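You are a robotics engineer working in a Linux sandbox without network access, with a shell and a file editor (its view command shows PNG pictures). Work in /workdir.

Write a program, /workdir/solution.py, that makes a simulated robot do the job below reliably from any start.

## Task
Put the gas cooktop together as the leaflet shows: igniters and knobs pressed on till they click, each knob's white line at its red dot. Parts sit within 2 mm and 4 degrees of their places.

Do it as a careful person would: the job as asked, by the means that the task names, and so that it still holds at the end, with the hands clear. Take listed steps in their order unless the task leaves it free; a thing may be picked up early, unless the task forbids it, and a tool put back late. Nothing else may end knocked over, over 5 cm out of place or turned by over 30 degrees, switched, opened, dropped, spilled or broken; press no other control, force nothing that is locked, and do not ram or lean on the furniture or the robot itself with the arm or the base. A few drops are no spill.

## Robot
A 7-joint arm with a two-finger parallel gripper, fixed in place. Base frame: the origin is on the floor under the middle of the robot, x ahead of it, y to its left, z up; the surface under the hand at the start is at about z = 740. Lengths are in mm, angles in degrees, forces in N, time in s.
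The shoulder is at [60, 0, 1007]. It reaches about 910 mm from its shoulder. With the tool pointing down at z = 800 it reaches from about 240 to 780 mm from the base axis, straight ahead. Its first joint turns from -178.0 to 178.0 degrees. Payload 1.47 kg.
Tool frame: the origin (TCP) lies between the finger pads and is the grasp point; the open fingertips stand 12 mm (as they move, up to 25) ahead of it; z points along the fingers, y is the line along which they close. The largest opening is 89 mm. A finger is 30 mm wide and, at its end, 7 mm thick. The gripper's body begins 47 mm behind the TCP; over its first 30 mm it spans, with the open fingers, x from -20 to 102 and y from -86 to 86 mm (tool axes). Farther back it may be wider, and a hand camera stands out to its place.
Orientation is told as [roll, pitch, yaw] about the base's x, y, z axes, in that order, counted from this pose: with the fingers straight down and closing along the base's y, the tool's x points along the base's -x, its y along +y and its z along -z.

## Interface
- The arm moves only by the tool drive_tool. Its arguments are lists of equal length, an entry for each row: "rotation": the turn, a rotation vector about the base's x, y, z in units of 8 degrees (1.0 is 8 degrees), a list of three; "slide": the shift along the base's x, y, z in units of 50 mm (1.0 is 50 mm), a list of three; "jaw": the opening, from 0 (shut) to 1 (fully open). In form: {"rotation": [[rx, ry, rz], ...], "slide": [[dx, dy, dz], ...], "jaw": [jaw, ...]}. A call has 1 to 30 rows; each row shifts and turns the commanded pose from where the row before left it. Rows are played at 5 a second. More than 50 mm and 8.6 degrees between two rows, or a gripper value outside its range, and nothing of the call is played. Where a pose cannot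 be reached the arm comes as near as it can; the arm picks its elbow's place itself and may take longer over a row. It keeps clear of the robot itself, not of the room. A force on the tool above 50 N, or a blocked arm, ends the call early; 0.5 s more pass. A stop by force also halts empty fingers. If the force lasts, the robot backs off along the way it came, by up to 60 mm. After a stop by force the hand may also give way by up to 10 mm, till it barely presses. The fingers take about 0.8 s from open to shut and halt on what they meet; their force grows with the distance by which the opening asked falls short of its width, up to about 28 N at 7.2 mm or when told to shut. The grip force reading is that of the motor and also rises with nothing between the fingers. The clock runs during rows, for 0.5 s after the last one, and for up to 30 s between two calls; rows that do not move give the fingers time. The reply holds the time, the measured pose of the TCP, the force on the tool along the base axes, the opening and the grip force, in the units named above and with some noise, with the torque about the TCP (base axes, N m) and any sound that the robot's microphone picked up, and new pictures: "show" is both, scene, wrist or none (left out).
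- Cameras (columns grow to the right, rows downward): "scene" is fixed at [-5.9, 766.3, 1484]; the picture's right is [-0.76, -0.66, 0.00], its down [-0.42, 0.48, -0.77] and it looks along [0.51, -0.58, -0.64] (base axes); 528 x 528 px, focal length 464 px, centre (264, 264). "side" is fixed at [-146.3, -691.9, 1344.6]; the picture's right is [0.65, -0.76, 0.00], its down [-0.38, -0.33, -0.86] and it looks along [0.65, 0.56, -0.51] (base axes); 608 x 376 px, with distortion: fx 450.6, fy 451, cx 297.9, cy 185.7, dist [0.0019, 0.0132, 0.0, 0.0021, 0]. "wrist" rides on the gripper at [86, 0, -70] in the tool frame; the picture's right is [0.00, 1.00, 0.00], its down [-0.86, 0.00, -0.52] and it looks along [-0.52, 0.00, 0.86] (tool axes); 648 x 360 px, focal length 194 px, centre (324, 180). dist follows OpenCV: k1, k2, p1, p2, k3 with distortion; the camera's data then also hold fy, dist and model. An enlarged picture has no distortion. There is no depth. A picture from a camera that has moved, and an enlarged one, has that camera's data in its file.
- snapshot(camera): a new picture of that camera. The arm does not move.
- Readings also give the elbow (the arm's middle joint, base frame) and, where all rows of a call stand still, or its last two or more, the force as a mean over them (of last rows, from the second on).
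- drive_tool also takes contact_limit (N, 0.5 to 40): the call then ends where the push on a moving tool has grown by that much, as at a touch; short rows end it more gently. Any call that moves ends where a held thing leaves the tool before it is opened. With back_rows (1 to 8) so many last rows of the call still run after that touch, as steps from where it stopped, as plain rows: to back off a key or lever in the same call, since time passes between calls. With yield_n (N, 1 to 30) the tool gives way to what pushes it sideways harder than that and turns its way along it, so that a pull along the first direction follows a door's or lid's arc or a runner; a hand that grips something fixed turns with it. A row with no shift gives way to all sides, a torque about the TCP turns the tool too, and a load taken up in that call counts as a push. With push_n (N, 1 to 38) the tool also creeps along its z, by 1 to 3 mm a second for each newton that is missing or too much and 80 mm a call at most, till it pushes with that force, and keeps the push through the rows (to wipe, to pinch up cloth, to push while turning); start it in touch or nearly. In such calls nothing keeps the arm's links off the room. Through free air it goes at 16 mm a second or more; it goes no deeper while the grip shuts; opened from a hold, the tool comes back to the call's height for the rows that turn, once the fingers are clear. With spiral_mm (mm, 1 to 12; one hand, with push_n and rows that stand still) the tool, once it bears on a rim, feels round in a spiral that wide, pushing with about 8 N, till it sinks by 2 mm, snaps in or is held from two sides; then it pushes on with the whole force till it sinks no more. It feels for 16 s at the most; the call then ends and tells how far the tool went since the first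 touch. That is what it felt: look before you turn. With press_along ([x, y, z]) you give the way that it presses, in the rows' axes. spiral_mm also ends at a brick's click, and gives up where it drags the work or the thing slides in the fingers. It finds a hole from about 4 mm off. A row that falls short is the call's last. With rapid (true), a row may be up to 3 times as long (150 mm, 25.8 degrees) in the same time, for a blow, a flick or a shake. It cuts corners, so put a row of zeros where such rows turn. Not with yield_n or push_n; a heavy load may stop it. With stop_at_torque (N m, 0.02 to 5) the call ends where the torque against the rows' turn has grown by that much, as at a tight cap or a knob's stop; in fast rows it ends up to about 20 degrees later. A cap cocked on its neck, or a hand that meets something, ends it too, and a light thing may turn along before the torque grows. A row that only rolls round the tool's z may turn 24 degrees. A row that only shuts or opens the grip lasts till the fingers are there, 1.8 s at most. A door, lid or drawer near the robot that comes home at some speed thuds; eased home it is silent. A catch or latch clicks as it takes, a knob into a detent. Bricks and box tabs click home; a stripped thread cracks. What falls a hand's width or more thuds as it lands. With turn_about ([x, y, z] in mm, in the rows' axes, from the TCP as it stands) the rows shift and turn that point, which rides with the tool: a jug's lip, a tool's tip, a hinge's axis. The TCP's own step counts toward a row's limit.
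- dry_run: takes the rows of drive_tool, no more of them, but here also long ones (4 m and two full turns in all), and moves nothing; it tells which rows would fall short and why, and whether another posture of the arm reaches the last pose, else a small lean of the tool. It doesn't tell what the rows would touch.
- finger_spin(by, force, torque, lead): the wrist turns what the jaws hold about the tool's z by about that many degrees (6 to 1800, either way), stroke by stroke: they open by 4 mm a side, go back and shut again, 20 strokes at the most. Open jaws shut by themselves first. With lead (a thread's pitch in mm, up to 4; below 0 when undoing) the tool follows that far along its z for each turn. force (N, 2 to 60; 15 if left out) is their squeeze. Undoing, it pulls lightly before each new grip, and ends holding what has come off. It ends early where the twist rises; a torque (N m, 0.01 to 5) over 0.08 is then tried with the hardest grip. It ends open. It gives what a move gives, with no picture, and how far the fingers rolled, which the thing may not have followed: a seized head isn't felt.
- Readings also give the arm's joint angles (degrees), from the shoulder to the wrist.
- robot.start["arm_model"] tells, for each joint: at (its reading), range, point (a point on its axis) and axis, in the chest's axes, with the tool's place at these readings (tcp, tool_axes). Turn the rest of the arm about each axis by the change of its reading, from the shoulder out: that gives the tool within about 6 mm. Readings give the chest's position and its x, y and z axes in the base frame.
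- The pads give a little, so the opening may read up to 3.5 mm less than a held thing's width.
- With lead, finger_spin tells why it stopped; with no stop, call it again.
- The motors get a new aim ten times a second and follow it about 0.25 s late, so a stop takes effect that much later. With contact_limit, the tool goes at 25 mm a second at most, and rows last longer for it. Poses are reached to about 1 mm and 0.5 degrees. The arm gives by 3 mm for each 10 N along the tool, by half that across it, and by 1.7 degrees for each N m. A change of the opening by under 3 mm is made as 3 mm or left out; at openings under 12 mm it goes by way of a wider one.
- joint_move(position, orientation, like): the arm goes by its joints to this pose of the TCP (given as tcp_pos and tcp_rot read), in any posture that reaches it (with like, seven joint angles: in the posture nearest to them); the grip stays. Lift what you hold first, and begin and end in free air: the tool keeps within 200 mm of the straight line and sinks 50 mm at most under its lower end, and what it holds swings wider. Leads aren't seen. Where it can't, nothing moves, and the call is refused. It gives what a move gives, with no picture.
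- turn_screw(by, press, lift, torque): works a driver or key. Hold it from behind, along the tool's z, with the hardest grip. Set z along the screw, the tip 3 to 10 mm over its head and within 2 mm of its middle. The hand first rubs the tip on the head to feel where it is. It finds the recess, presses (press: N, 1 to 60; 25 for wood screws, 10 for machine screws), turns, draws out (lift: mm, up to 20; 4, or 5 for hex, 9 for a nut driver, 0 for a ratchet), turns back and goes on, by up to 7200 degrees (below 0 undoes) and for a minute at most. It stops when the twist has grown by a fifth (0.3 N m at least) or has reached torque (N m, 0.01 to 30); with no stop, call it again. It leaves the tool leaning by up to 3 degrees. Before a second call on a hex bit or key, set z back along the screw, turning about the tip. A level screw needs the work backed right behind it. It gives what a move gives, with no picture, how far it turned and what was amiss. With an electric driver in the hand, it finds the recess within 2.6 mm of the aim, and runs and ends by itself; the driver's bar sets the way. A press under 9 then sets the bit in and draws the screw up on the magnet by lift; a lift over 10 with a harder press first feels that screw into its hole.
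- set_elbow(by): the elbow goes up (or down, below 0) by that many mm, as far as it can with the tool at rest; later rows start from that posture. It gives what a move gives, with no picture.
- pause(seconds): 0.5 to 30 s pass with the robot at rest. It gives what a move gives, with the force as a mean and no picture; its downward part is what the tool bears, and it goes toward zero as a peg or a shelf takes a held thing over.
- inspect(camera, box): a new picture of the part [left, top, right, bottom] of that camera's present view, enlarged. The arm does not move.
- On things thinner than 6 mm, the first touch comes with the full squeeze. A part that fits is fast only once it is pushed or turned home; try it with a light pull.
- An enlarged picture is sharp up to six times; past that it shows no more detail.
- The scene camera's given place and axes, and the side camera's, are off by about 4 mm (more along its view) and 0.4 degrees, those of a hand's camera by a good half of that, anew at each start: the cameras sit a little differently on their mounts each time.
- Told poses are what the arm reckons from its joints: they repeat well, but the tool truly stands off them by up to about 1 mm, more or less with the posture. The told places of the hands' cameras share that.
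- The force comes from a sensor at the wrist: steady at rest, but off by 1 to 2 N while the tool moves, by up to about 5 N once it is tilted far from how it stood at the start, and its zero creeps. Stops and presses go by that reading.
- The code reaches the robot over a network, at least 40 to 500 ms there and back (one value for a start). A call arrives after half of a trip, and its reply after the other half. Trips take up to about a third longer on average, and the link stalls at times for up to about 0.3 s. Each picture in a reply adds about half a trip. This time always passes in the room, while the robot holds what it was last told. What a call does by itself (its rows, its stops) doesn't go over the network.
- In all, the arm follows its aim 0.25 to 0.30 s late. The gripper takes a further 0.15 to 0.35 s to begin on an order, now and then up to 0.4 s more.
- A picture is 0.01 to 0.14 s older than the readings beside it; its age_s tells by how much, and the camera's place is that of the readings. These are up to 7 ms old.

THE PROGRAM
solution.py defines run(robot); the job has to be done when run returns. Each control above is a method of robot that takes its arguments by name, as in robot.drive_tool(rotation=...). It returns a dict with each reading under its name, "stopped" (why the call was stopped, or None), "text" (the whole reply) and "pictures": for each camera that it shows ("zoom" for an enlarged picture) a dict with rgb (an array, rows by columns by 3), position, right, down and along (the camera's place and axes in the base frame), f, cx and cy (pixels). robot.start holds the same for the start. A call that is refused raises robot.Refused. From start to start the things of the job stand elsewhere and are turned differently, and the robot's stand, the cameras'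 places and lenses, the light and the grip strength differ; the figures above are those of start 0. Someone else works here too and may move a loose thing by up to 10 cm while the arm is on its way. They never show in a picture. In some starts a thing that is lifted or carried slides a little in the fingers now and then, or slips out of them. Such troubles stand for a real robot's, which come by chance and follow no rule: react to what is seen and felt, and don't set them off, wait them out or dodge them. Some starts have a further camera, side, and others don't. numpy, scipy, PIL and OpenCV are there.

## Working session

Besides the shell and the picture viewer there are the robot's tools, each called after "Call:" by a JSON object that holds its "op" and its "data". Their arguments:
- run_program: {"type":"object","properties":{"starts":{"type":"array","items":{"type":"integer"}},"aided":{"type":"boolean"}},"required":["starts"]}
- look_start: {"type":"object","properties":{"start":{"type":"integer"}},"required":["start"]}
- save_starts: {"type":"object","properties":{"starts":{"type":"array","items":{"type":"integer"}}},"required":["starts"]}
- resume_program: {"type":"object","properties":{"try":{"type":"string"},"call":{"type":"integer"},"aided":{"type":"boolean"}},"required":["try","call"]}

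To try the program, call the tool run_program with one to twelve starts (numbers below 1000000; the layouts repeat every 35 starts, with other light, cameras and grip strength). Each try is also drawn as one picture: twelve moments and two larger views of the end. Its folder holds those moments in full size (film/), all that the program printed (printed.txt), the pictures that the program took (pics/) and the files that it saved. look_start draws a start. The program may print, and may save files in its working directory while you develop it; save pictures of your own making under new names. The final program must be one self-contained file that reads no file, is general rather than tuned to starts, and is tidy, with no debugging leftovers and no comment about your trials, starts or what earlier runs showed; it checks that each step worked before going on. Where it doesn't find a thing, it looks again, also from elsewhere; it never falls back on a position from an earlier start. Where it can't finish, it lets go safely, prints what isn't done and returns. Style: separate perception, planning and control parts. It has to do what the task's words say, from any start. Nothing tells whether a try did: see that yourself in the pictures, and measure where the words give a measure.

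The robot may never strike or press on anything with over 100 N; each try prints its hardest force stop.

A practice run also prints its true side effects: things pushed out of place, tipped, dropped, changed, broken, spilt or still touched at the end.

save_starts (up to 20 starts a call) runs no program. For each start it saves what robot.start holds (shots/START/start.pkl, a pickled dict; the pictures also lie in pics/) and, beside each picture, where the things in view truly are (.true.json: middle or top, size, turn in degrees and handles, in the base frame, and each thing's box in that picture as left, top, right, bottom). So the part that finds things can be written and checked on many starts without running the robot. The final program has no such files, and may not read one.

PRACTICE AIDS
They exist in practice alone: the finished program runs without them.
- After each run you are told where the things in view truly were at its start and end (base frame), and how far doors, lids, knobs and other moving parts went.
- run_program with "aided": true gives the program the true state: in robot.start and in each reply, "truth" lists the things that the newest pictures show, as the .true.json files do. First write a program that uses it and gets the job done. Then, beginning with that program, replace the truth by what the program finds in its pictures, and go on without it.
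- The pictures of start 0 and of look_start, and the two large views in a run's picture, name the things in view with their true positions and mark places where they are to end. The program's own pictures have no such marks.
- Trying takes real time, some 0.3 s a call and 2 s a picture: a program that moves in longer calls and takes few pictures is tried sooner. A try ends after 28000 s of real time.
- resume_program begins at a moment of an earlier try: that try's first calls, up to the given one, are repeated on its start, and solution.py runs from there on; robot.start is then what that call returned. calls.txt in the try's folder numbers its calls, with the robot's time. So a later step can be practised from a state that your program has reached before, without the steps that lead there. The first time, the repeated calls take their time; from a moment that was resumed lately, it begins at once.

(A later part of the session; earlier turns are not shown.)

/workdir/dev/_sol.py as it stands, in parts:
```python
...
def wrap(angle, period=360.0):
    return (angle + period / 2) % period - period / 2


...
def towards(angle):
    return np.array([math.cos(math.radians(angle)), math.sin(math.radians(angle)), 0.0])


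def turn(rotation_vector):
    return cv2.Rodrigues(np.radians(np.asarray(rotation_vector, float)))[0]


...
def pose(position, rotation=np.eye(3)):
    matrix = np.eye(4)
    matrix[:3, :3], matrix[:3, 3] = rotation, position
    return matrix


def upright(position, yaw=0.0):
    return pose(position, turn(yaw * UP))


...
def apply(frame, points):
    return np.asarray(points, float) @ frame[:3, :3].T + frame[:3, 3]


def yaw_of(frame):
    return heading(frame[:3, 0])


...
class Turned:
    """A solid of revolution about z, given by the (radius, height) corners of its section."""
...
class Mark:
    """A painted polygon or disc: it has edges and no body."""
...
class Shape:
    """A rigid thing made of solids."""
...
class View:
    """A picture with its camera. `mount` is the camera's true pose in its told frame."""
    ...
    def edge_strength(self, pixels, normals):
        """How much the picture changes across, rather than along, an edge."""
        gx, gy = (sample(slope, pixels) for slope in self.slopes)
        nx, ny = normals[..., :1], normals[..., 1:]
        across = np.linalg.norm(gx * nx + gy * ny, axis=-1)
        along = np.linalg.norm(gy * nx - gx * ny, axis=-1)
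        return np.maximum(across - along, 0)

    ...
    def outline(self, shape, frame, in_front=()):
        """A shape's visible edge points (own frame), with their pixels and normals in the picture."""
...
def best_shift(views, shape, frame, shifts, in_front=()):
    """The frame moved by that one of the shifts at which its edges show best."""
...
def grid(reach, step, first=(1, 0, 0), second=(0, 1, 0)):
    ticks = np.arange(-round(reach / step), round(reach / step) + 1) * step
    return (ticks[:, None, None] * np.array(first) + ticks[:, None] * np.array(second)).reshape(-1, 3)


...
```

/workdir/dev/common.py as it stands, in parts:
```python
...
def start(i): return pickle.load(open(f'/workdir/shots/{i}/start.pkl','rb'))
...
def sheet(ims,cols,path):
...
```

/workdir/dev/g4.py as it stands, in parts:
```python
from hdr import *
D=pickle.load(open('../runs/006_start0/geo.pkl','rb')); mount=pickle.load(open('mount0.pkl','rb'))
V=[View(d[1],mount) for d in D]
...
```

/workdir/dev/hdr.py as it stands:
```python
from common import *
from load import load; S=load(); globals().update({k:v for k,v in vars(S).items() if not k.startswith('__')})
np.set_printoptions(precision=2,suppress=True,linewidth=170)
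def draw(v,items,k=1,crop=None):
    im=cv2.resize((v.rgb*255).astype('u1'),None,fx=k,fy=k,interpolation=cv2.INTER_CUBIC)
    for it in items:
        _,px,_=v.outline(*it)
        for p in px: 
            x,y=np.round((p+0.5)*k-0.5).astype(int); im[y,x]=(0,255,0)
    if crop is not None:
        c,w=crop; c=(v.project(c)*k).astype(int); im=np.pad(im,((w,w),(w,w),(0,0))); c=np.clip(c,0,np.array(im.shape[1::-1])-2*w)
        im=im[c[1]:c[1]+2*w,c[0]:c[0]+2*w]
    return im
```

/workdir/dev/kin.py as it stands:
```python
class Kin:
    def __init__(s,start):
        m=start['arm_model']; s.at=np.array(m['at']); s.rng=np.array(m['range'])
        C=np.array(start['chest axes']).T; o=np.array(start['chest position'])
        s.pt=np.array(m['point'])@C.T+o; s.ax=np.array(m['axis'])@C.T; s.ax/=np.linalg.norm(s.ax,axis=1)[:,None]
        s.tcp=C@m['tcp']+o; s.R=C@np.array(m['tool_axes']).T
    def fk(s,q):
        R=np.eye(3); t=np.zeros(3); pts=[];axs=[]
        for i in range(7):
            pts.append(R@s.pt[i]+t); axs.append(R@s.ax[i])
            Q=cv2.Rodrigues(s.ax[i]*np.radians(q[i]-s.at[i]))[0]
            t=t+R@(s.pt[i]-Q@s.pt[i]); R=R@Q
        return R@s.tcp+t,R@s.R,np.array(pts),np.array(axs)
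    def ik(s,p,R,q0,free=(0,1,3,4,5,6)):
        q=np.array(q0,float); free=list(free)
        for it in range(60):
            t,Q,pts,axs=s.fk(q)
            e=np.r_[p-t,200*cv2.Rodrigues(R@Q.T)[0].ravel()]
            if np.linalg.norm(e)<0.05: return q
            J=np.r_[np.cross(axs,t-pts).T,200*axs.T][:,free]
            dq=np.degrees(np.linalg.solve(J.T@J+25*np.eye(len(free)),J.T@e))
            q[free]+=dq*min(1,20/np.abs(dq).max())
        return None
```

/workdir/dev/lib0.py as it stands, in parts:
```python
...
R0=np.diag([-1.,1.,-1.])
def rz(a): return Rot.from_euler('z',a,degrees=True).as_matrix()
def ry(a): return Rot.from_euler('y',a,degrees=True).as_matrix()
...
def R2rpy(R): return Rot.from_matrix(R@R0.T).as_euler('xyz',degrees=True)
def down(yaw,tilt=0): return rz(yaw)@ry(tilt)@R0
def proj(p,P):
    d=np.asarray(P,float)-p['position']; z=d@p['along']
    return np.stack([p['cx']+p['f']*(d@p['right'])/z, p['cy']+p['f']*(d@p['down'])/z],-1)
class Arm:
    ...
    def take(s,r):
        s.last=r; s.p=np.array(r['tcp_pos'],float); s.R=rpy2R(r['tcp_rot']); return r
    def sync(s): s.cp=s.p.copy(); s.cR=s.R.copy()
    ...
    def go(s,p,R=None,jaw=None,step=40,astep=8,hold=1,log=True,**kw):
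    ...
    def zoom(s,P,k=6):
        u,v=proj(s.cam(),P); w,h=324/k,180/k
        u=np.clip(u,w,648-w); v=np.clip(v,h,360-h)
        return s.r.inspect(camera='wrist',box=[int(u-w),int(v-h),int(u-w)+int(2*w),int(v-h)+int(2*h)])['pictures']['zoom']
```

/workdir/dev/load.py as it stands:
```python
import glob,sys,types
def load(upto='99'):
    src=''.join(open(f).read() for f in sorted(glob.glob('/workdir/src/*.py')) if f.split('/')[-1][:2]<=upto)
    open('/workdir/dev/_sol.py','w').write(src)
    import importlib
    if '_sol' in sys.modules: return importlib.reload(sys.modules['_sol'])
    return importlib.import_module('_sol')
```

View /workdir/pics/a.png

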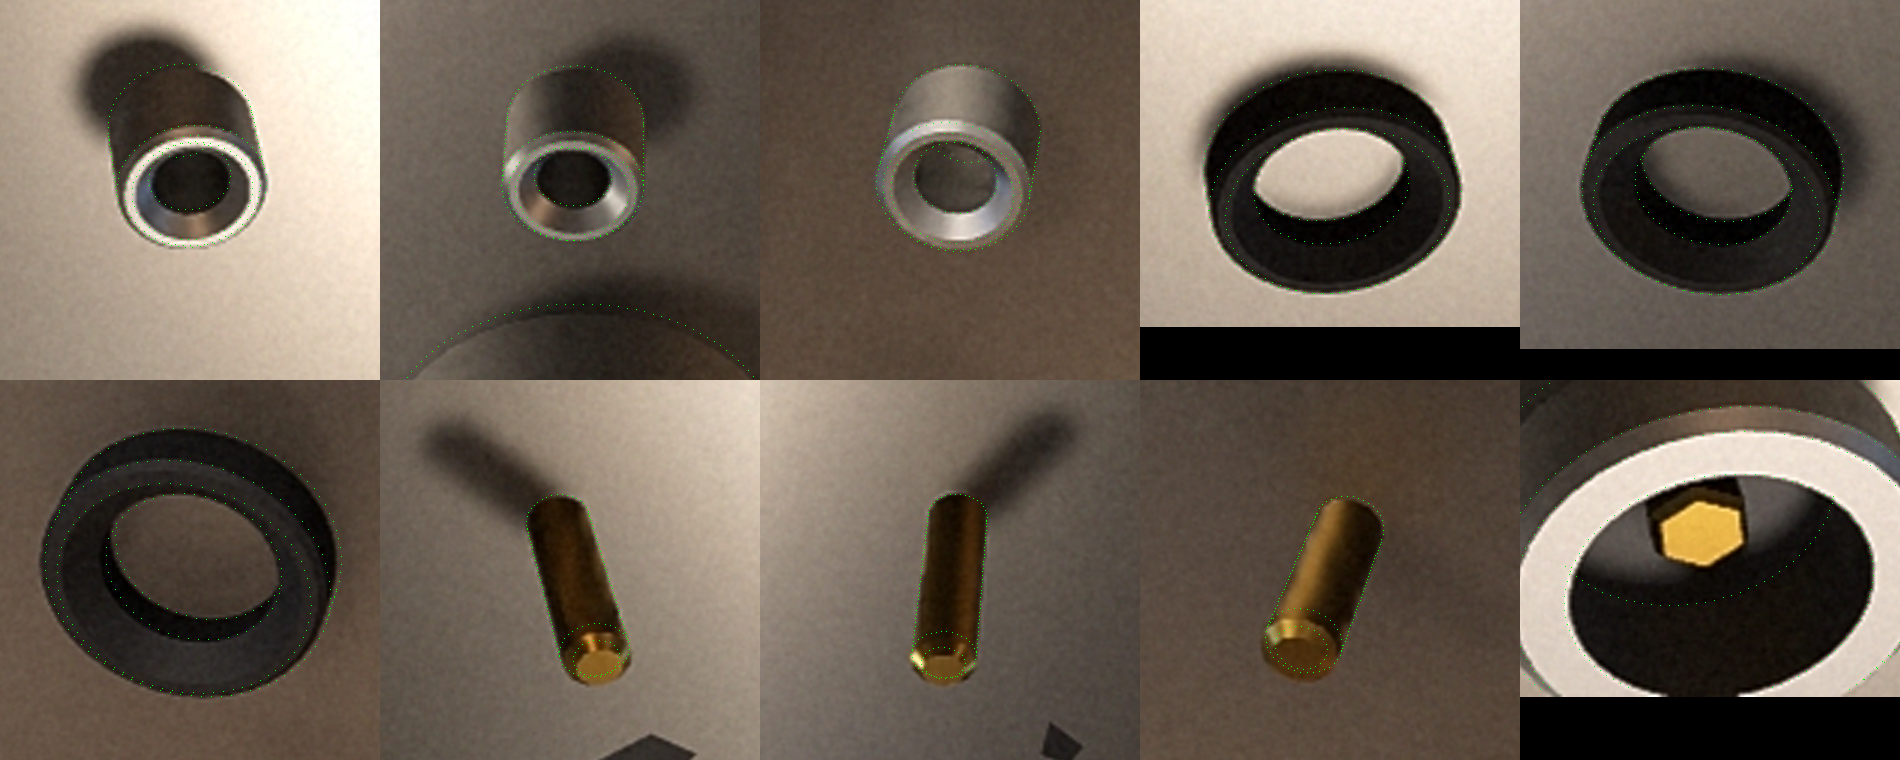

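```bash
cd /workdir; cat > dev/e4.py <<'EOF'
import pickle
def tip(w): return 12+np.sqrt(55**2-(35.465-(88.8-w)/2)**2)-42.039
def run(robot):
    a=Arm(robot); k=Kin(robot.start); D=[]
    sc=robot.start['pictures']['scene']
    def jm(p,R,q0=None):
        p=np.array(p,float); q1=np.degrees(np.arctan2(p[1],p[0]-60)); yaw=np.degrees(np.arctan2(-R[0,1],R[1,1]))
        q=k.ik(p,R,[q1,10,0,120,0,50,(q1-yaw)%360-180])
        r=a.take(robot.joint_move(position=p.tolist(),orientation=R2rpy(R).tolist(),like=q.tolist())); a.sync()
    def shot(tag,P,w):
        u,v=proj(sc,P); p=robot.inspect(camera='scene',box=[int(u-w),int(v-w),int(u+w),int(v+w)])['pictures']['zoom']
        D.append((tag,p,a.p.copy(),a.R.copy(),a.last['gripper_width']))
    jm([500,0,1000],down(180))
    for tag,P,w,z,yaw in (('lbase',[473,380],56,749,0),('sbase',[483,-366],45,749,0),('lcrown',[464,528],60,748,0),('scrown',[596,-382],48,748,0),('lcap',[361,513],62,744,0),('scap',[382,-449],50,744,0),('collar',[369,-253],50,742,0),('seal',[388,-149],24,742,0),('knob',[353,377],12,757,28-52),('ign',[331,174],9,741,-79-32.7+180)):
        az=np.degrees(np.arctan2(P[1],P[0]-60)); R=down(az+180+yaw)
        jm(P+[880],R); a.go(P+[z+tip(w)+25],jaw=w+16,hold=4,log=False); a.go(P+[z+tip(w)],step=5,log=False)
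        r=a.go(P+[z+tip(w)],jaw=w-9,hold=6,log=False); print(tag,r['tcp_pos'],r['gripper_width'],r['gripper_force'],r['contact_force'])
        a.go(P+[z+tip(w)+10],step=5,log=False);r=a.go(P+[900],hold=3,log=False); print('   up',r['gripper_width'],r['gripper_force'],r['contact_force'],r['stopped'])
        D.append((tag+'w',a.zoom(a.p-[0,0,tip(w)],2),a.p.copy(),a.R.copy(),a.last['gripper_width']))
        jm([480,250,1050],down(40+180))
        # tool z square to the scene camera's sight, then towards it
        for t in (48,75):
            Rr=rz(135)@ry(-t)@rz(180)@R0
            a.go([330,400,1150],Rr,log=False); shot(tag,a.p+a.R[:,2]*20,44)
        a.go([480,250,1050],down(40+180),log=False)
        jm(P+[880],R); a.go(P+[z+tip(w)+10],log=False); a.go(P+[z+tip(w)],step=2,log=False); a.go(P+[z+tip(w)],jaw=w+16,hold=4,log=False); a.go(P+[880],log=False)
    pickle.dump(D,open('geo.pkl','wb'))
EOF
cat dev/lib0.py dev/kin.py dev/e4.py > solution.py
```

```text
(no output)
```

Call:
{"op": "run_program", "data": {"starts": [0]}}

```text
start 0: the program ran to its end; ended at 399 s after 181 calls; force stops 0; side effects: ck lid1 on the floor; ck lid1 does not stay where it was left; picture: runs/007_start0/film.png
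truly, at the start (base frame, mm): large burner base middle [473.0, 380.0, 749.0], turned -119.0 degrees; large burner crown middle [464.0, 528.0, 749.0], turned -164.0 degrees; large burner cap middle [361.0, 513.0, 747.0], turned -141.0 degrees; pan support middle [701.0, 439.0, 766.0], turned -6.0 degrees; knob seal middle [388.0, -149.0, 744.0], turned 103.0 degrees; knob collar middle [380.0, 6.0, 745.0], turned 168.0 degrees; small burner base middle [483.0, -366.0, 749.0], turned 165.0 degrees; small burner crown middle [596.0, -382.0, 749.0], turned -91.0 degrees; small burner cap middle [382.0, -449.0, 747.0], turned 179.0 degrees; pan support middle [783.0, -391.0, 766.0], turned -47.0 degrees; knob seal middle [392.0, 196.0, 744.0], turned -81.0 degrees; knob collar middle [369.0, -253.0, 745.0], turned 128.0 degrees; igniter middle [331.0, 174.0, 744.0], turned -79.0 degrees; burner knob middle [353.0, 377.0, 753.0], turned 28.0 degrees; igniter middle [396.0, 107.0, 744.0], turned 97.0 degrees; burner knob middle [386.0, 266.0, 753.0], turned 172.0 degrees
truly, at the end (base frame, mm): large burner base middle [473.0, 381.0, 749.0], turned -119.0 degrees; large burner crown middle [545.0, 420.0, 749.0], turned -162.0 degrees; large burner cap middle [359.0, 510.0, 747.0], turned -136.0 degrees; pan support middle [701.0, 439.0, 766.0], turned -6.0 degrees; knob seal middle [389.0, -150.0, 744.0], turned 110.0 degrees; knob collar middle [380.0, 6.0, 745.0], turned 168.0 degrees; small burner base middle [483.0, -366.0, 749.0], turned 169.0 degrees; small burner crown middle [596.0, -381.0, 749.0], turned -93.0 degrees; small burner cap middle [196.0, -163.0, -11061.0], turned -81.0 degrees; pan support middle [783.0, -391.0, 766.0], turned -47.0 degrees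; knob seal middle [392.0, 196.0, 744.0], turned -81.0 degrees; knob collar middle [370.0, -254.0, 745.0], turned 129.0 degrees; igniter middle [329.0, 173.0, 745.0], turned -169.0 degrees; burner knob middle [339.0, 404.0, 753.0], turned 29.0 degrees; igniter middle [396.0, 107.0, 744.0], turned 97.0 degrees; burner knob middle [386.0, 266.0, 753.0], turned 172.0 degrees
lbase [471.9, 381.2, 771.1] 58.0 28.0 [-0.1, 0.2, 0.1]
   up 58.0 28.2 [0.4, 0.1, -1.5] None
sbase [483.4, -366.2, 772.4] 45.2 23.1 [0.3, 0.2, 0.3]
   up 45.2 23.3 [0.0, 0.3, -0.8] None
lcrown [464.3, 527.7, 768.7] 61.2 26.9 [-0.2, 0.6, 0.4]
   up 61.2 27.5 [0.1, -0.1, -1.3] None
scrown [595.6, -383.1, 771.6] 48.8 26.0 [0.2, 0.2, 0.8]
   up 48.8 26.0 [-0.1, 0.0, -0.9] None
lcap [361.8, 512.9, 764.2] 62.0 28.0 [0.0, 0.0, 0.2]
   up 62.0 27.6 [0.0, -0.1, -1.2] None
scap [381.7, -449.1, 766.6] 49.2 27.9 [0.1, 0.1, 0.1]
   up 38.4 0.1 [0.1, -0.2, 0.0] stopped in row 7: the held thing left the tool; the commanded pose is now the measured one
collar [368.7, -252.6, 764.8] 52.0 26.6 [0.3, 0.0, 0.5]
   up 52.0 26.5 [0.2, -0.1, -0.2] None
seal [387.9, -148.4, 767.8] 24.4 24.0 [0.2, 0.2, 0.0]
   up 24.4 24.0 [0.2, 0.2, -0.2] None
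knob [357.7, 379.9, 792.1] 0.0 21.7 [1.2, -0.7, 16.2]
   up 4.0 0.2 [0.2, 0.3, -0.3] None
ign [331.0, 174.2, 765.9] 8.8 28.1 [0.4, -0.1, 0.1]
   up 8.8 27.8 [0.3, 0.0, -0.2] None
```

```bash
cd /workdir/dev; cat > g6.py <<'EOF'
from common import *
D=pickle.load(open('../runs/007_start0/geo.pkl','rb'))
ims=[]
for d in D:
    if d[0][:4] in('scap','knob'): continue
    im=d[1]['rgb']; im=im[:,144:504] if d[0].endswith('w') else im[84:444,84:444]
    ims.append((255*(im/255.)**0.7).astype('u1'))
sheet(ims,6,'../pics/a.png')
EOF
python3 g6.py
```

```text
(no output)
```

View /workdir/pics/a.png

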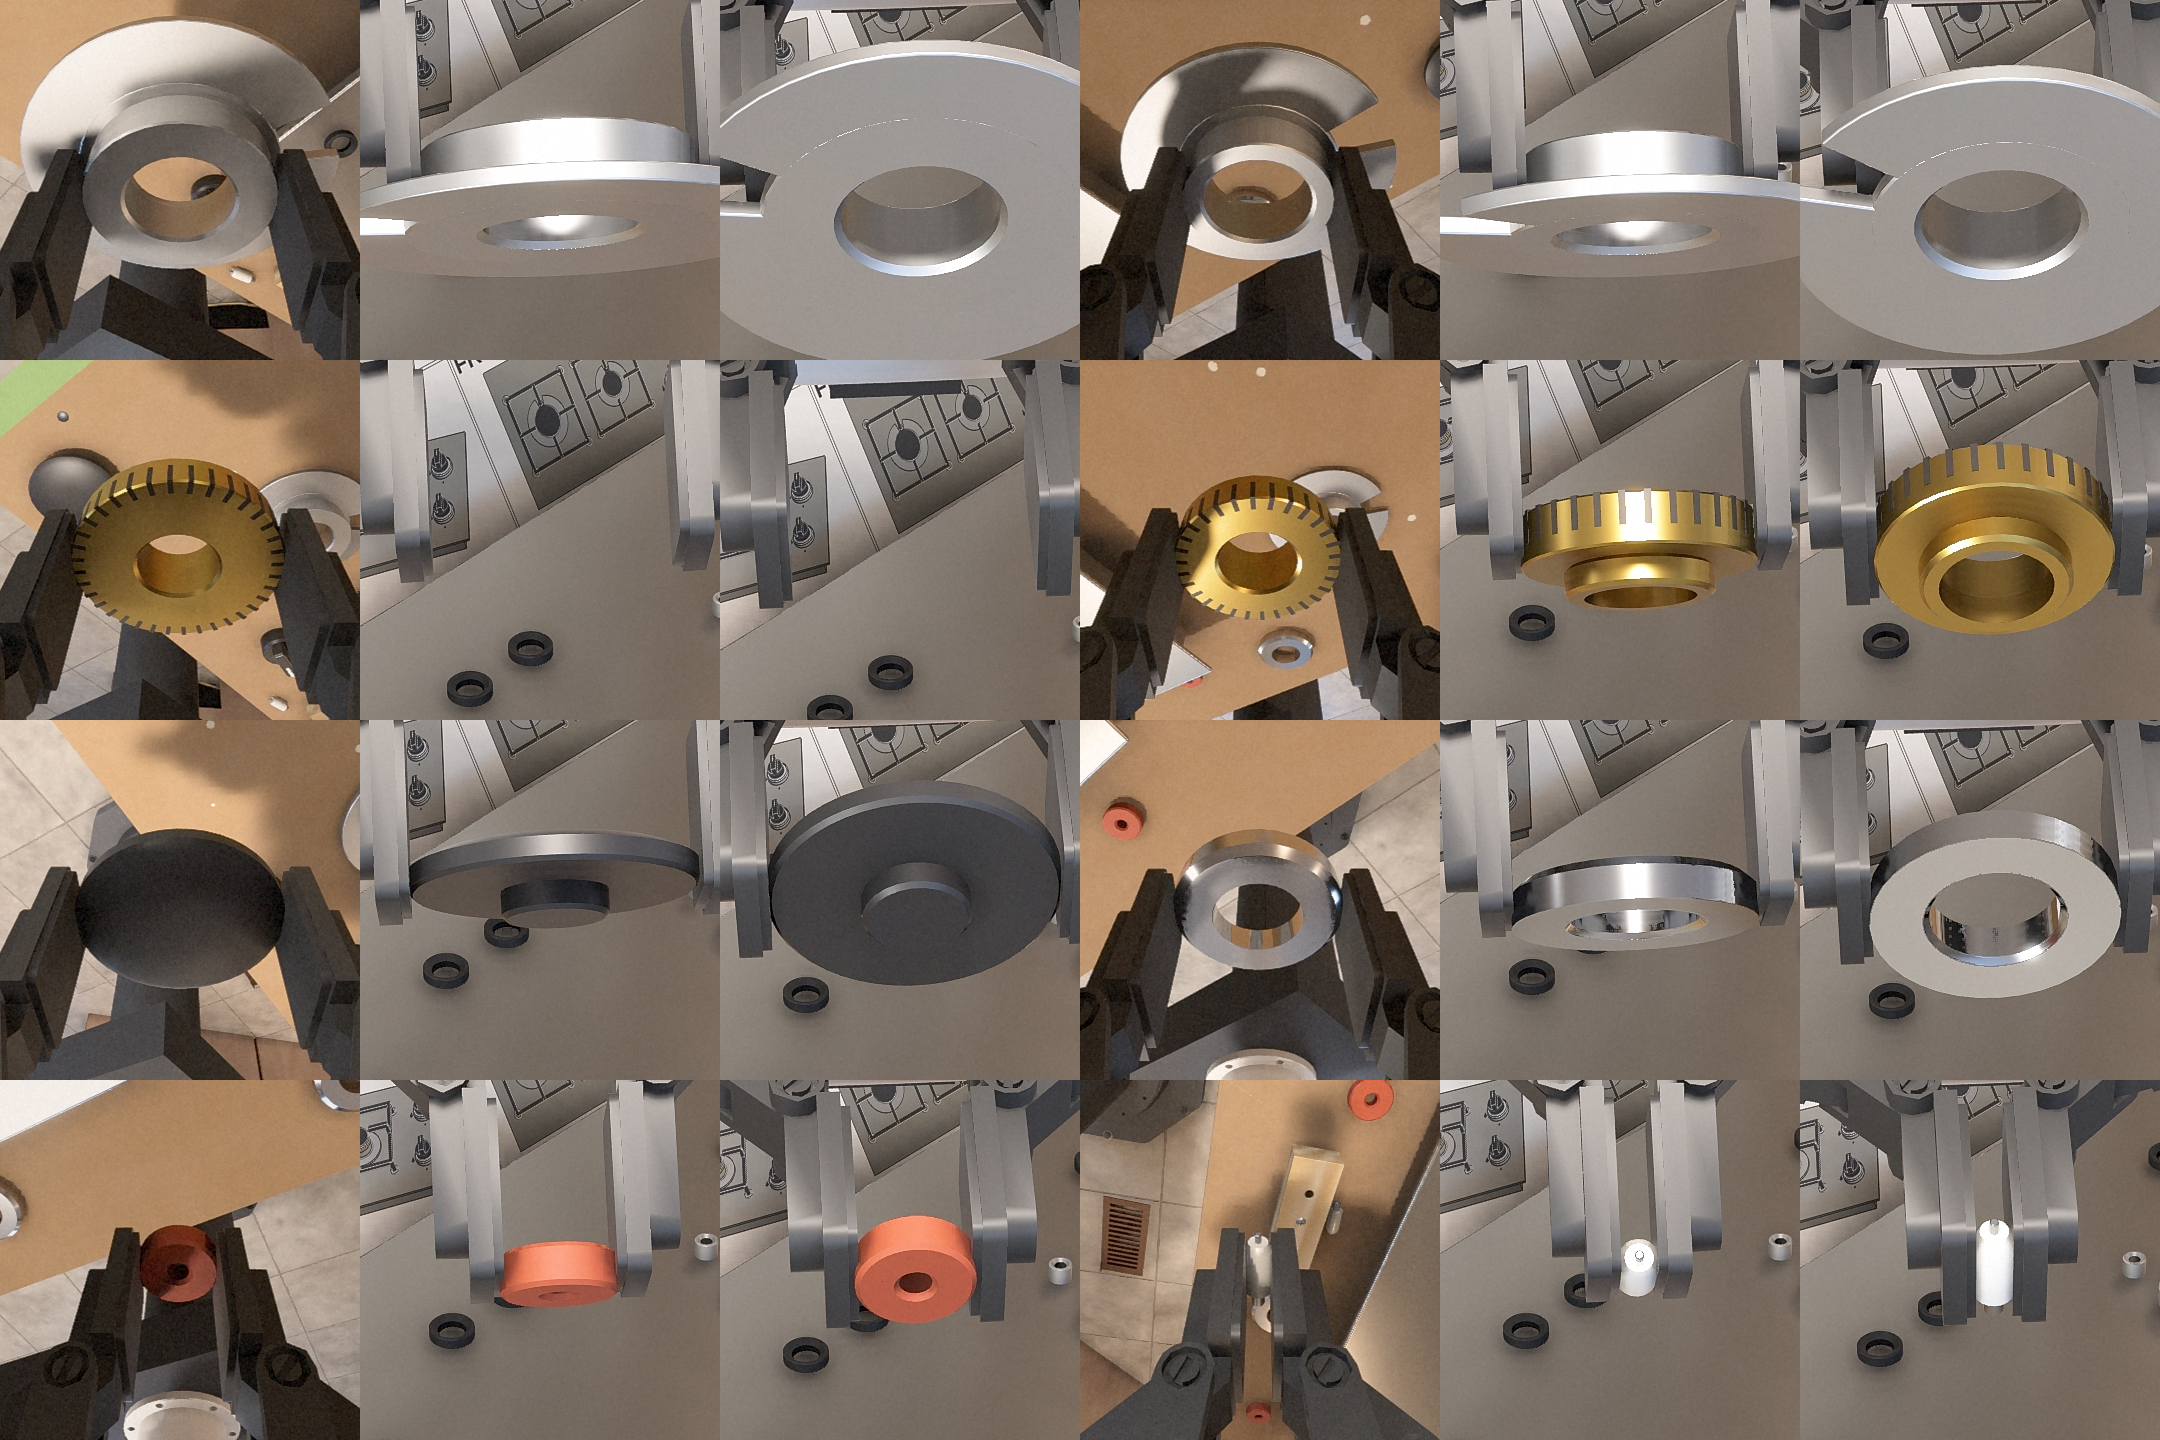

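```bash
cd /workdir/dev; cat > g7.py <<'EOF'
from hdr import *
D=pickle.load(open('../runs/006_start0/geo.pkl','rb')); mount=pickle.load(open('mount0.pkl','rb'))
V=[View(d[1],mount) for d in D]
def base(p):
    R,hub,zr,zi,ri,gap,b,c=p
    return Shape([Turned([(b,0),(hub,0),(hub,18-0.5),(hub-0.5,18),(b+c,18),(b,18-c)]),Turned([(ri,0),(R,0),(R,zr),(ri,zi)],gap=gap),Turned([(hub,0),(ri,0),(ri,zi),(hub,zi)])],0.8)
def crown(p):
    R,b,c,e=p
    return Shape([Turned([(b,0),(16,0),(16,6),(R,6),(R,17-e),(R-e,17),(b+c,17),(b,17-c)])],0.8)
def cap(p):
    R,z0,z1=p
    return Shape([Turned([(0,0),(11.7,0),(11.7,6),(R-1,6),(R,z0),(R,z1),(R*0.6,z1+(14-z1)*0.65),(0,14)],smooth=(6,))],0.8)
def collar(p):
    b,R,z,r,h=p
    return Shape([Turned([(b,0),(R,0),(R,z),(r,h),(b,h)])],0.8)
def seal(p):
    b,R,c,e,h=p
    return Shape([Turned([(b,0),(R-e,0),(R,e),(R,h-e),(R-e,h),(b+c,h),(b,h-c)])],0.4)
def knob(p):
    R,z0,z1,e,L,W,rr,H,a,b,w=p
    return Shape([Turned([(0,0),(R-1,0),(R,z0),(R,z1),(R-e,z1+e),(0,z1+e)]),Box([-L,-W,z1],[L,W,H],rr),Mark([(a,-w,H),(b,-w,H),(b,w,H),(a,w,H)])],0.6)
def ign(p):
    rp,cp,zp,R,z1,r2,z2,re,H=p
    return Shape([Turned([(0,0),(rp-cp,0),(rp,cp),(rp,zp),(R,zp),(R,z1),(r2,z2),(re,z2),(re,H),(0,H)])],0.4)
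def pan(p):
    s,w,z0,z1,fr,fz,pi,po,pw,ph,pz=p
    so=[]
    for k in range(4):
        f=upright([0,0,0],90*k)
        so+=[Box([s-w,-s,z0],[s+w,s,z1],1,f),Turned([(0,0),(fr,0),(fr,fz),(0,fz)],at=apply(f,[s,s,0])),Box([pi,-pw,pz],[po,pw,ph],1,f),Box([s-w,-pw,z1],[po,pw,ph],1,f)]
    return Shape(so,2)
lay=lambda c,h: pose(np.array(c)+14.5*towards(h),turn(h*UP)@turn([0,-90,0]))
jobs=[('sbase',[25,26,27,28],upright([483,-366,740],255),base,[44,22.6,4,6,24.5,28,16.5,1.2],SLIDE_TURN),
 ('lbase',[57,58,59,60],upright([473,380,740],-29),base,[50,28.6,4,6,30.5,24,16.5,1.2],SLIDE_TURN),
 ('scrown',[29,30,31,32],pose([596,-382,740]),crown,[24,12.2,1.2,1],SLIDE),
 ('lcrown',[61,62,63,64],pose([464,528,740]),crown,[30,12.2,1.2,1],SLIDE),
 ('scap',[33,34,35,36],pose([382,-449,740]),cap,[25,7,10.5],SLIDE),
 ('lcap',[65,66,67,68],pose([361,513,740]),cap,[31,7,10.5],SLIDE),
 ('collar',[37,38,39,40],pose([369,-253,740]),collar,[12.8,25,7,22.5,9.4],SLIDE),
 ('seal',[41,42,43,44],pose([388,-149,740]),seal,[3.2,12,1.2,.8,9],SLIDE),
 ('knob',[53,54,55,56],upright([353,377,740],118),knob,[19,1.5,12.5,1.5,18,5.5,2,27,2,16,1.3],SLIDE_TURN),
 ('ign',[45,46,47,48],lay([331,174,744.5],-79),ign,[2.4,.8,6,4.5,24,3,26,1,29],SLIDE_TURN)]
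ims=[]
for name,ids,f0,mk,p,free in jobs:
    vs=[V[i] for i in ids]; p=np.array(p,float); sh=mk(p)
    frs=[fit([v],sh,best_shift([v],sh,f0,grid(4,0.3)),free) for v in vs]
    def sc(p):
        sh=mk(p); t=0;n=0
        for v,f in zip(vs,frs):
            _,px,nn=v.outline(sh,f); s=v.edge_strength(px,nn); t+=(s/(s+0.03)).sum(); n+=len(px)
        return t/n
    for st in (0.4,0.3,0.2,0.1):
        best=sc(p)
        for j in range(len(p)):
            for d in (st,-st):
                while True:
                    q=p.copy(); q[j]+=d; s=sc(q)
                    if s<=best: break
                    p,best=q,s
        sh=mk(p); frs=[fit([v],sh,f,free+(2,),reaches=(.5,.4)) for v,f in zip(vs,frs)]
        dz=np.mean([f[2,3]-f0[2,3] for f in frs])
    print(name,p,round(best,2),' '.join(str((f[:3,3]-f0[:3,3]).round(1)) for f in frs),[round(wrap(yaw_of(f)-yaw_of(f0)),1) for f in frs] if 'base' in name or name=='knob' else '')
    if name not in('lbase','lcrown','lcap','scap'):
      for i in (0,2): ims.append(draw(vs[i],[(sh,frs[i])],2,(apply(frs[i],[0,0,10]),240)))
sheet(ims,4,'../pics/a.png')
EOF
time python3 g7.py
```

```text
sbase [45.2 23.1  3.4  4.5 22.3 27.  16.6  1. ] 0.6 [ 0.  -0.3  0.1] [-0.7 -1.3  0.3] [-0.3 -1.   0. ] [-0.   0.   0.4] [2.0, -2.2, -2.0, 2.1]
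lbase [50.8 29.   4.   4.  28.5 24.4 16.6  0.9] 0.66 [-1.   0.4  0.4] [-1.4 -0.2  0.3] [-0.5 -0.1  0.5] [-0.7  0.2  0.8] [0.3, -0.1, 0.4, 0.1]
scrown [25.6 12.1  1.1 -0. ] 0.51 [ 0.9 -0.  -0.9] [-1.  -2.6 -1.1] [-0.2 -0.9 -1.3] [ 1.1  0.7 -0.8] 
lcrown [31.1 12.1  0.1 -0.2] 0.43 [-2.4 -0.5 -0.2] [-1.5 -0.4 -0.4] [-1.   0.1  1.2] [-2.9  0.6 -0.7] 
scap [25.   7.2 11.3] 0.65 [-0.4 -1.   0.5] [-0.5 -1.3  0.8] [-0.6 -1.4  0.4] [-0.4 -1.1  0.5] 
lcap [31.4  6.7 10.9] 0.66 [-2.8 -0.2 -1.1] [-0.7 -1.5 -0.6] [-2.2 -1.  -0.7] [-3.6  0.1 -0.9] 
collar [12.8 25.   7.1 22.6  9.5] 0.38 [-0.4 -2.4  1.9] [-0.1 -2.5  0.9] [ 0.3 -2.2  0.9] [-4.6 -6.1  5.8] 
seal [ 3.4 12.   1.2  0.1  8.4] 0.38 [-0.9 -2.1  3.4] [0.4 0.6 4.4] [-0.5 -0.6  1.1] [-0.9 -2.3  2.2] 
knob [19.   1.1 12.9  1.1 18.1  5.7  2.4 27.5  1.9 16.6  1.3] 0.64 [-1.5 -0.8  0.6] [-1.7 -0.8  0.5] [-1.4 -0.8  0.6] [-1.  -1.5  1.5] [0.9, 0.1, 0.9, 0.8]
ign [ 2.2  2.3  6.   4.5 23.1  2.2 26.   0.9 27.9] 0.54 [-1.2  0.4 -0.3] [-1.9 -0.4  1.2] [-0.5 -0.9  0.8] [-1.1 -0.3  0.5] 
real	0m19.027s
user	0m18.487s
sys	0m0.785s
```

View /workdir/pics/a.png

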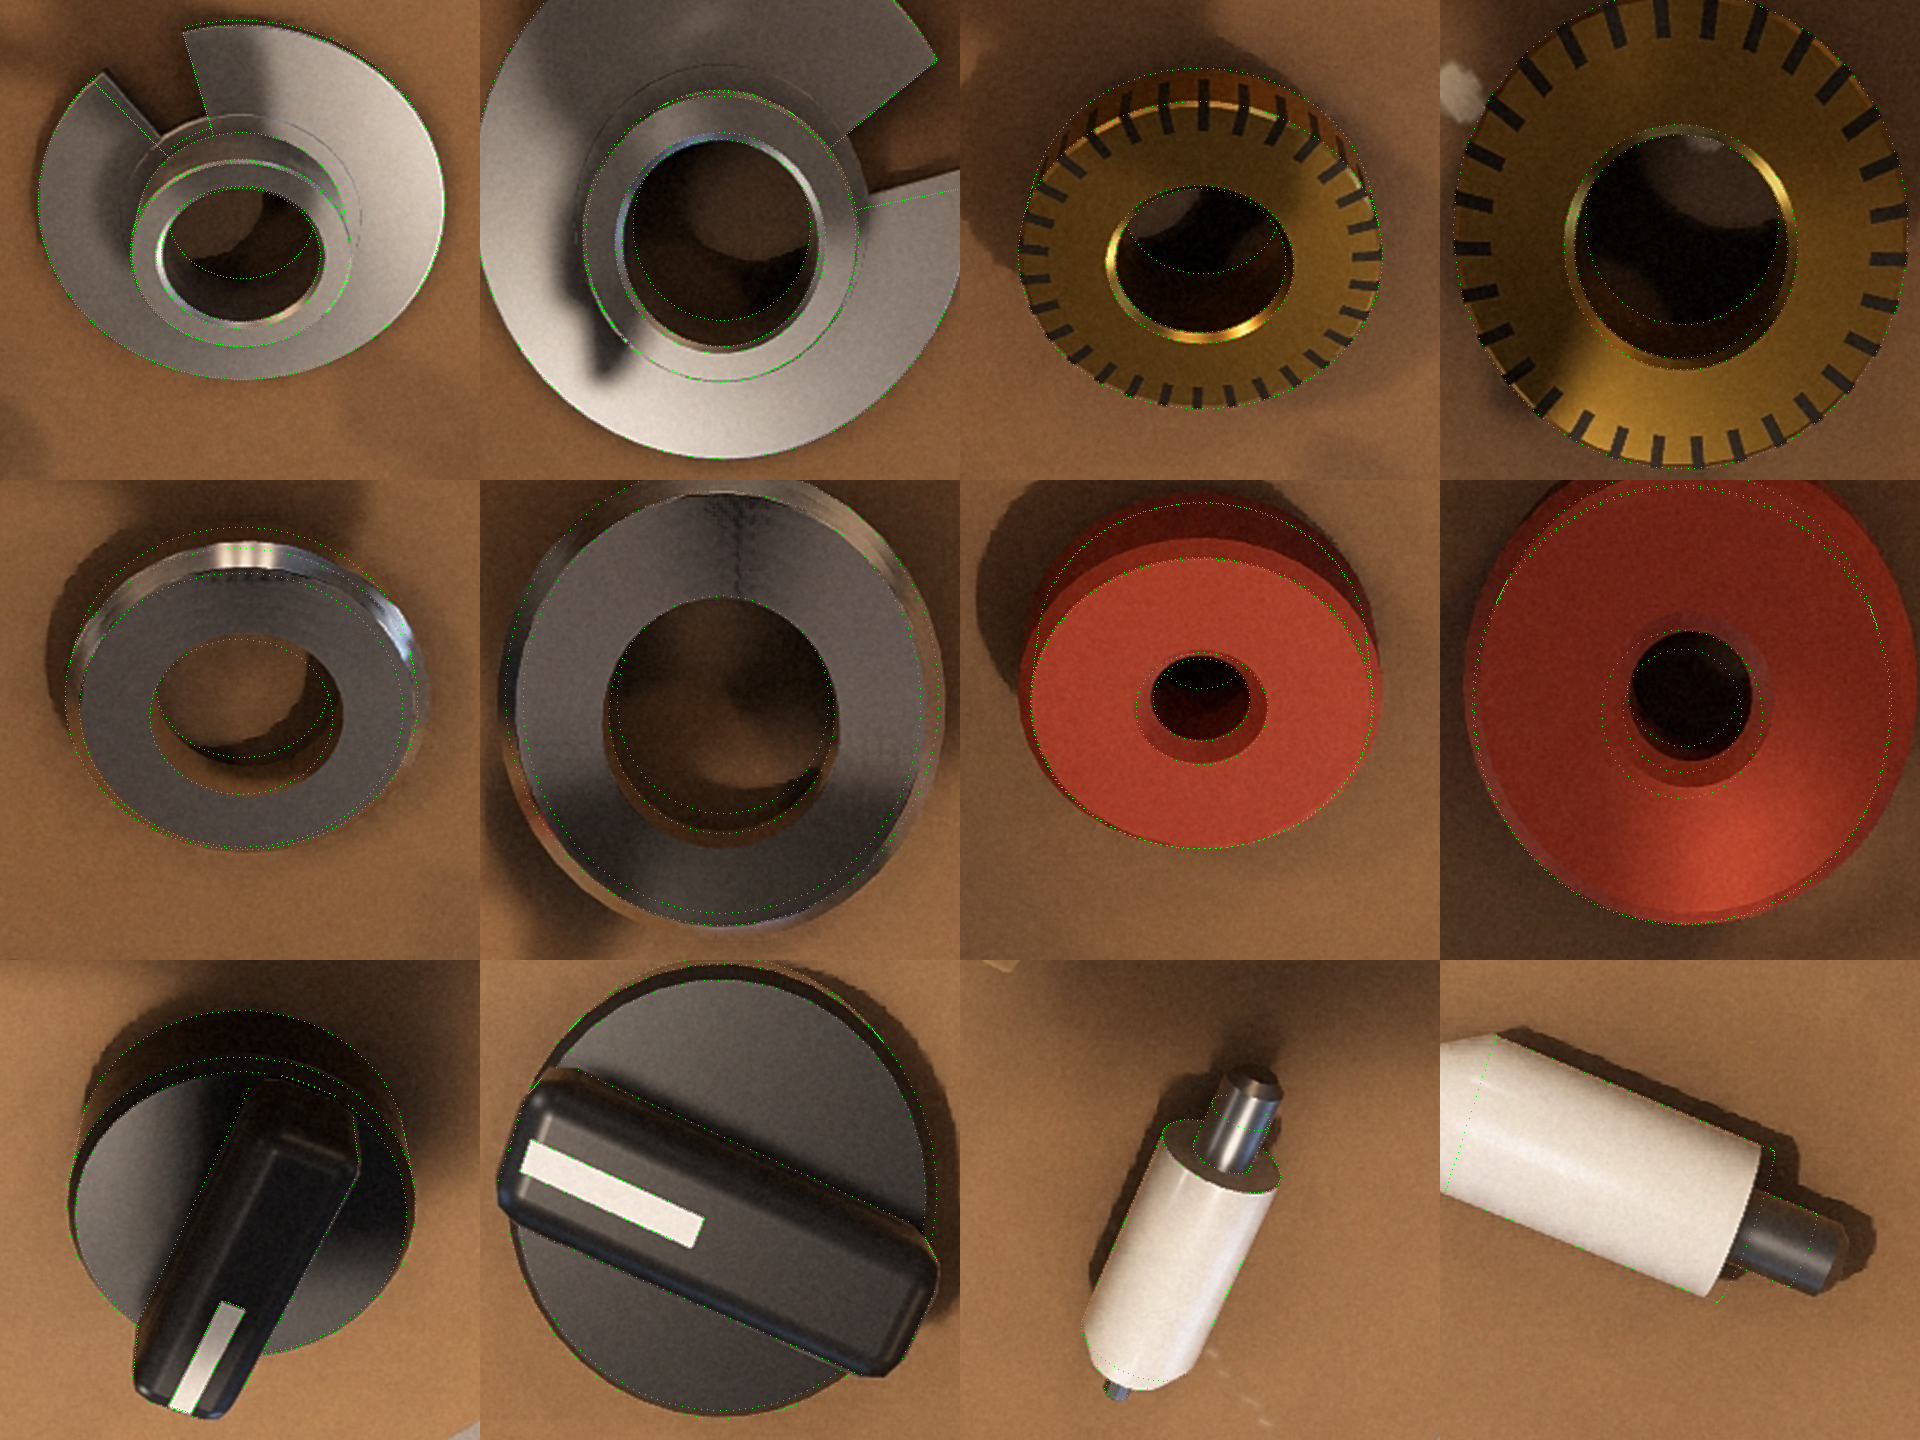

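```bash
cd /workdir/dev; python3 - <<'EOF'
s=open('g7.py').read()
a=s.index('jobs=['); b=s.index('ims=[]')
s=s[:a]+'''def block(p):
    L,W,H,s,r=p
    return Shape([Box([-W,-L,0],[W,L,H]),Mark(at=(0,s,H),radius=r),Mark(at=(0,-s,H),radius=r)],1)
jobs=[('sbase',[25,26,27,28],upright([483,-366,740.3],255),base,[45,23,3.4,4.5,26,31,16.6,1.],SLIDE_TURN),
 ('lbase',[57,58,59,60],upright([473,380,740.4],-29),base,[51,29,3.4,4.5,32,26,16.6,1.],SLIDE_TURN),
 ('scrown',[29,30,31,32],pose([596,-382,740.3]),crown,[25,12.2,1.2,.8],SLIDE),
 ('lcrown',[61,62,63,64],pose([464,528,740.3]),crown,[31,12.2,1.2,.8],SLIDE),
 ('scap',[33,34,35,36],pose([382,-449,740.3]),cap,[25,7,11],SLIDE),
 ('lcap',[65,66,67,68],pose([361,513,740.3]),cap,[31,7,11],SLIDE),
 ('collar',[37,38,39,40],pose([369,-253,740.3]),collar,[13.3,26,7,23.7,9.4],SLIDE),
 ('seal',[41,42,43,44],pose([388,-149,740.3]),seal,[3.3,12.6,1.2,.8,9],SLIDE),
 ('ign',[45,46,47,48],lay([331,174,744.8],-79),ign,[2.4,.8,7,4.5,23.3,3,26,1,29.3],SLIDE_TURN),
 ('block',[49,50,51,52],pose([370,103,740.3]),block,[45,15,18,22.5,3],SLIDE_TURN),
 ('pan',[69,70,71],upright([701,439,740.3],-6),pan,[76.5,3.5,24,32,5,30,37,85,3.5,52,42],SLIDE_TURN)]
'''+s[b:]
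s=s.replace("free+(2,)","free").replace("grid(4,0.3)","grid(4 if name!='block' else 12,0.3)").replace("if name not in('lbase','lcrown','lcap','scap'):","if name in('sbase','collar','seal','ign','pan'):").replace("for i in (0,2): ims.append(draw(vs[i],[(sh,frs[i])],2,(apply(frs[i],[0,0,10]),240)))","for i in ((0,2) if name!='pan' else (0,1,2)): ims.append(draw(vs[i],[(sh,frs[i])],2 if name!='pan' else 3,(apply(frs[i],[0,0,10] if name!='pan' else [-60,-20,30]),240)))")
open('g8.py','w').write(s)
EOF
time python3 g8.py
```

```text
sbase [45.  22.9  3.7  3.7 25.8 31.  16.6  0.9] 0.56 [-0.2 -0.6  0. ] [-0.6 -1.2  0. ] [-0.3 -1.1  0. ] [-0. -0.  0.] [-2.5, 2.4, 0.4, -2.2]
lbase [51.  29.1  3.5  3.9 28.5 24.7 16.6  0.9] 0.65 [-1.2  0.6  0. ] [-1.2 -0.2  0. ] [-0.6 -0.1  0. ] [-1.3  0.8  0. ] [0.6, 0.7, 0.6, 0.8]
scrown [25.3 12.   1.1  0. ] 0.51 [ 0.4 -0.7  0. ] [-0.5 -1.8  0. ] [ 0.1 -1.1  0. ] [ 0.5 -0.2  0. ] 
lcrown [31.3 12.   1.1  0. ] 0.52 [-2.4 -0.2  0. ] [-1.5 -0.4  0. ] [-1.7 -0.6  0. ] [-2.9  0.3  0. ] 
scap [25.   6.9 11.2] 0.65 [-0.3 -0.9  0. ] [-0.8 -1.4  0. ] [-0.6 -1.3  0. ] [-0.1 -0.9  0. ] 
lcap [31.   7.1 11.5] 0.66 [-1.8 -0.8  0. ] [-1.6 -1.   0. ] [-2.1 -0.7  0. ] [-2.1 -0.8  0. ] 
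collar [13.7 26.   6.9 23.5  9.4] 0.54 [-0.5 -1.3  0. ] [-0.6 -1.7  0. ] [-0.5 -1.4  0. ] [-0.4 -1.1  0. ] 
seal [ 3.6 13.   1.2  1.   9. ] 0.57 [-0.3 -1.   0. ] [-0.3 -1.3  0. ] [-0.  -1.3  0. ] [-0.3 -1.   0. ] 
ign [ 2.2  0.8  7.   4.5 23.9  2.8 26.3 -0.2 29.3] 0.62 [-0.8 -0.9  0. ] [-1.1 -1.4  0. ] [-0.5 -1.2  0. ] [-1.  -1.1  0. ] 
block [45.3 15.8 18.7 22.7  2.6] 0.65 [-0.7  3.   0. ] [-1.5  3.1  0. ] [-0.4  5.5  0. ] [-0.3  3.3  0. ] 
pan [76.3  3.1 21.9 30.8  4.5 29.6 33.9 78.   2.9 53.7 45.3] 0.69 [-0.7 -0.4  0. ] [-0.9 -1.1  0. ] [-1.5 -0.3  0. ] 
real	0m49.583s
user	0m48.949s
sys	0m0.960s
```

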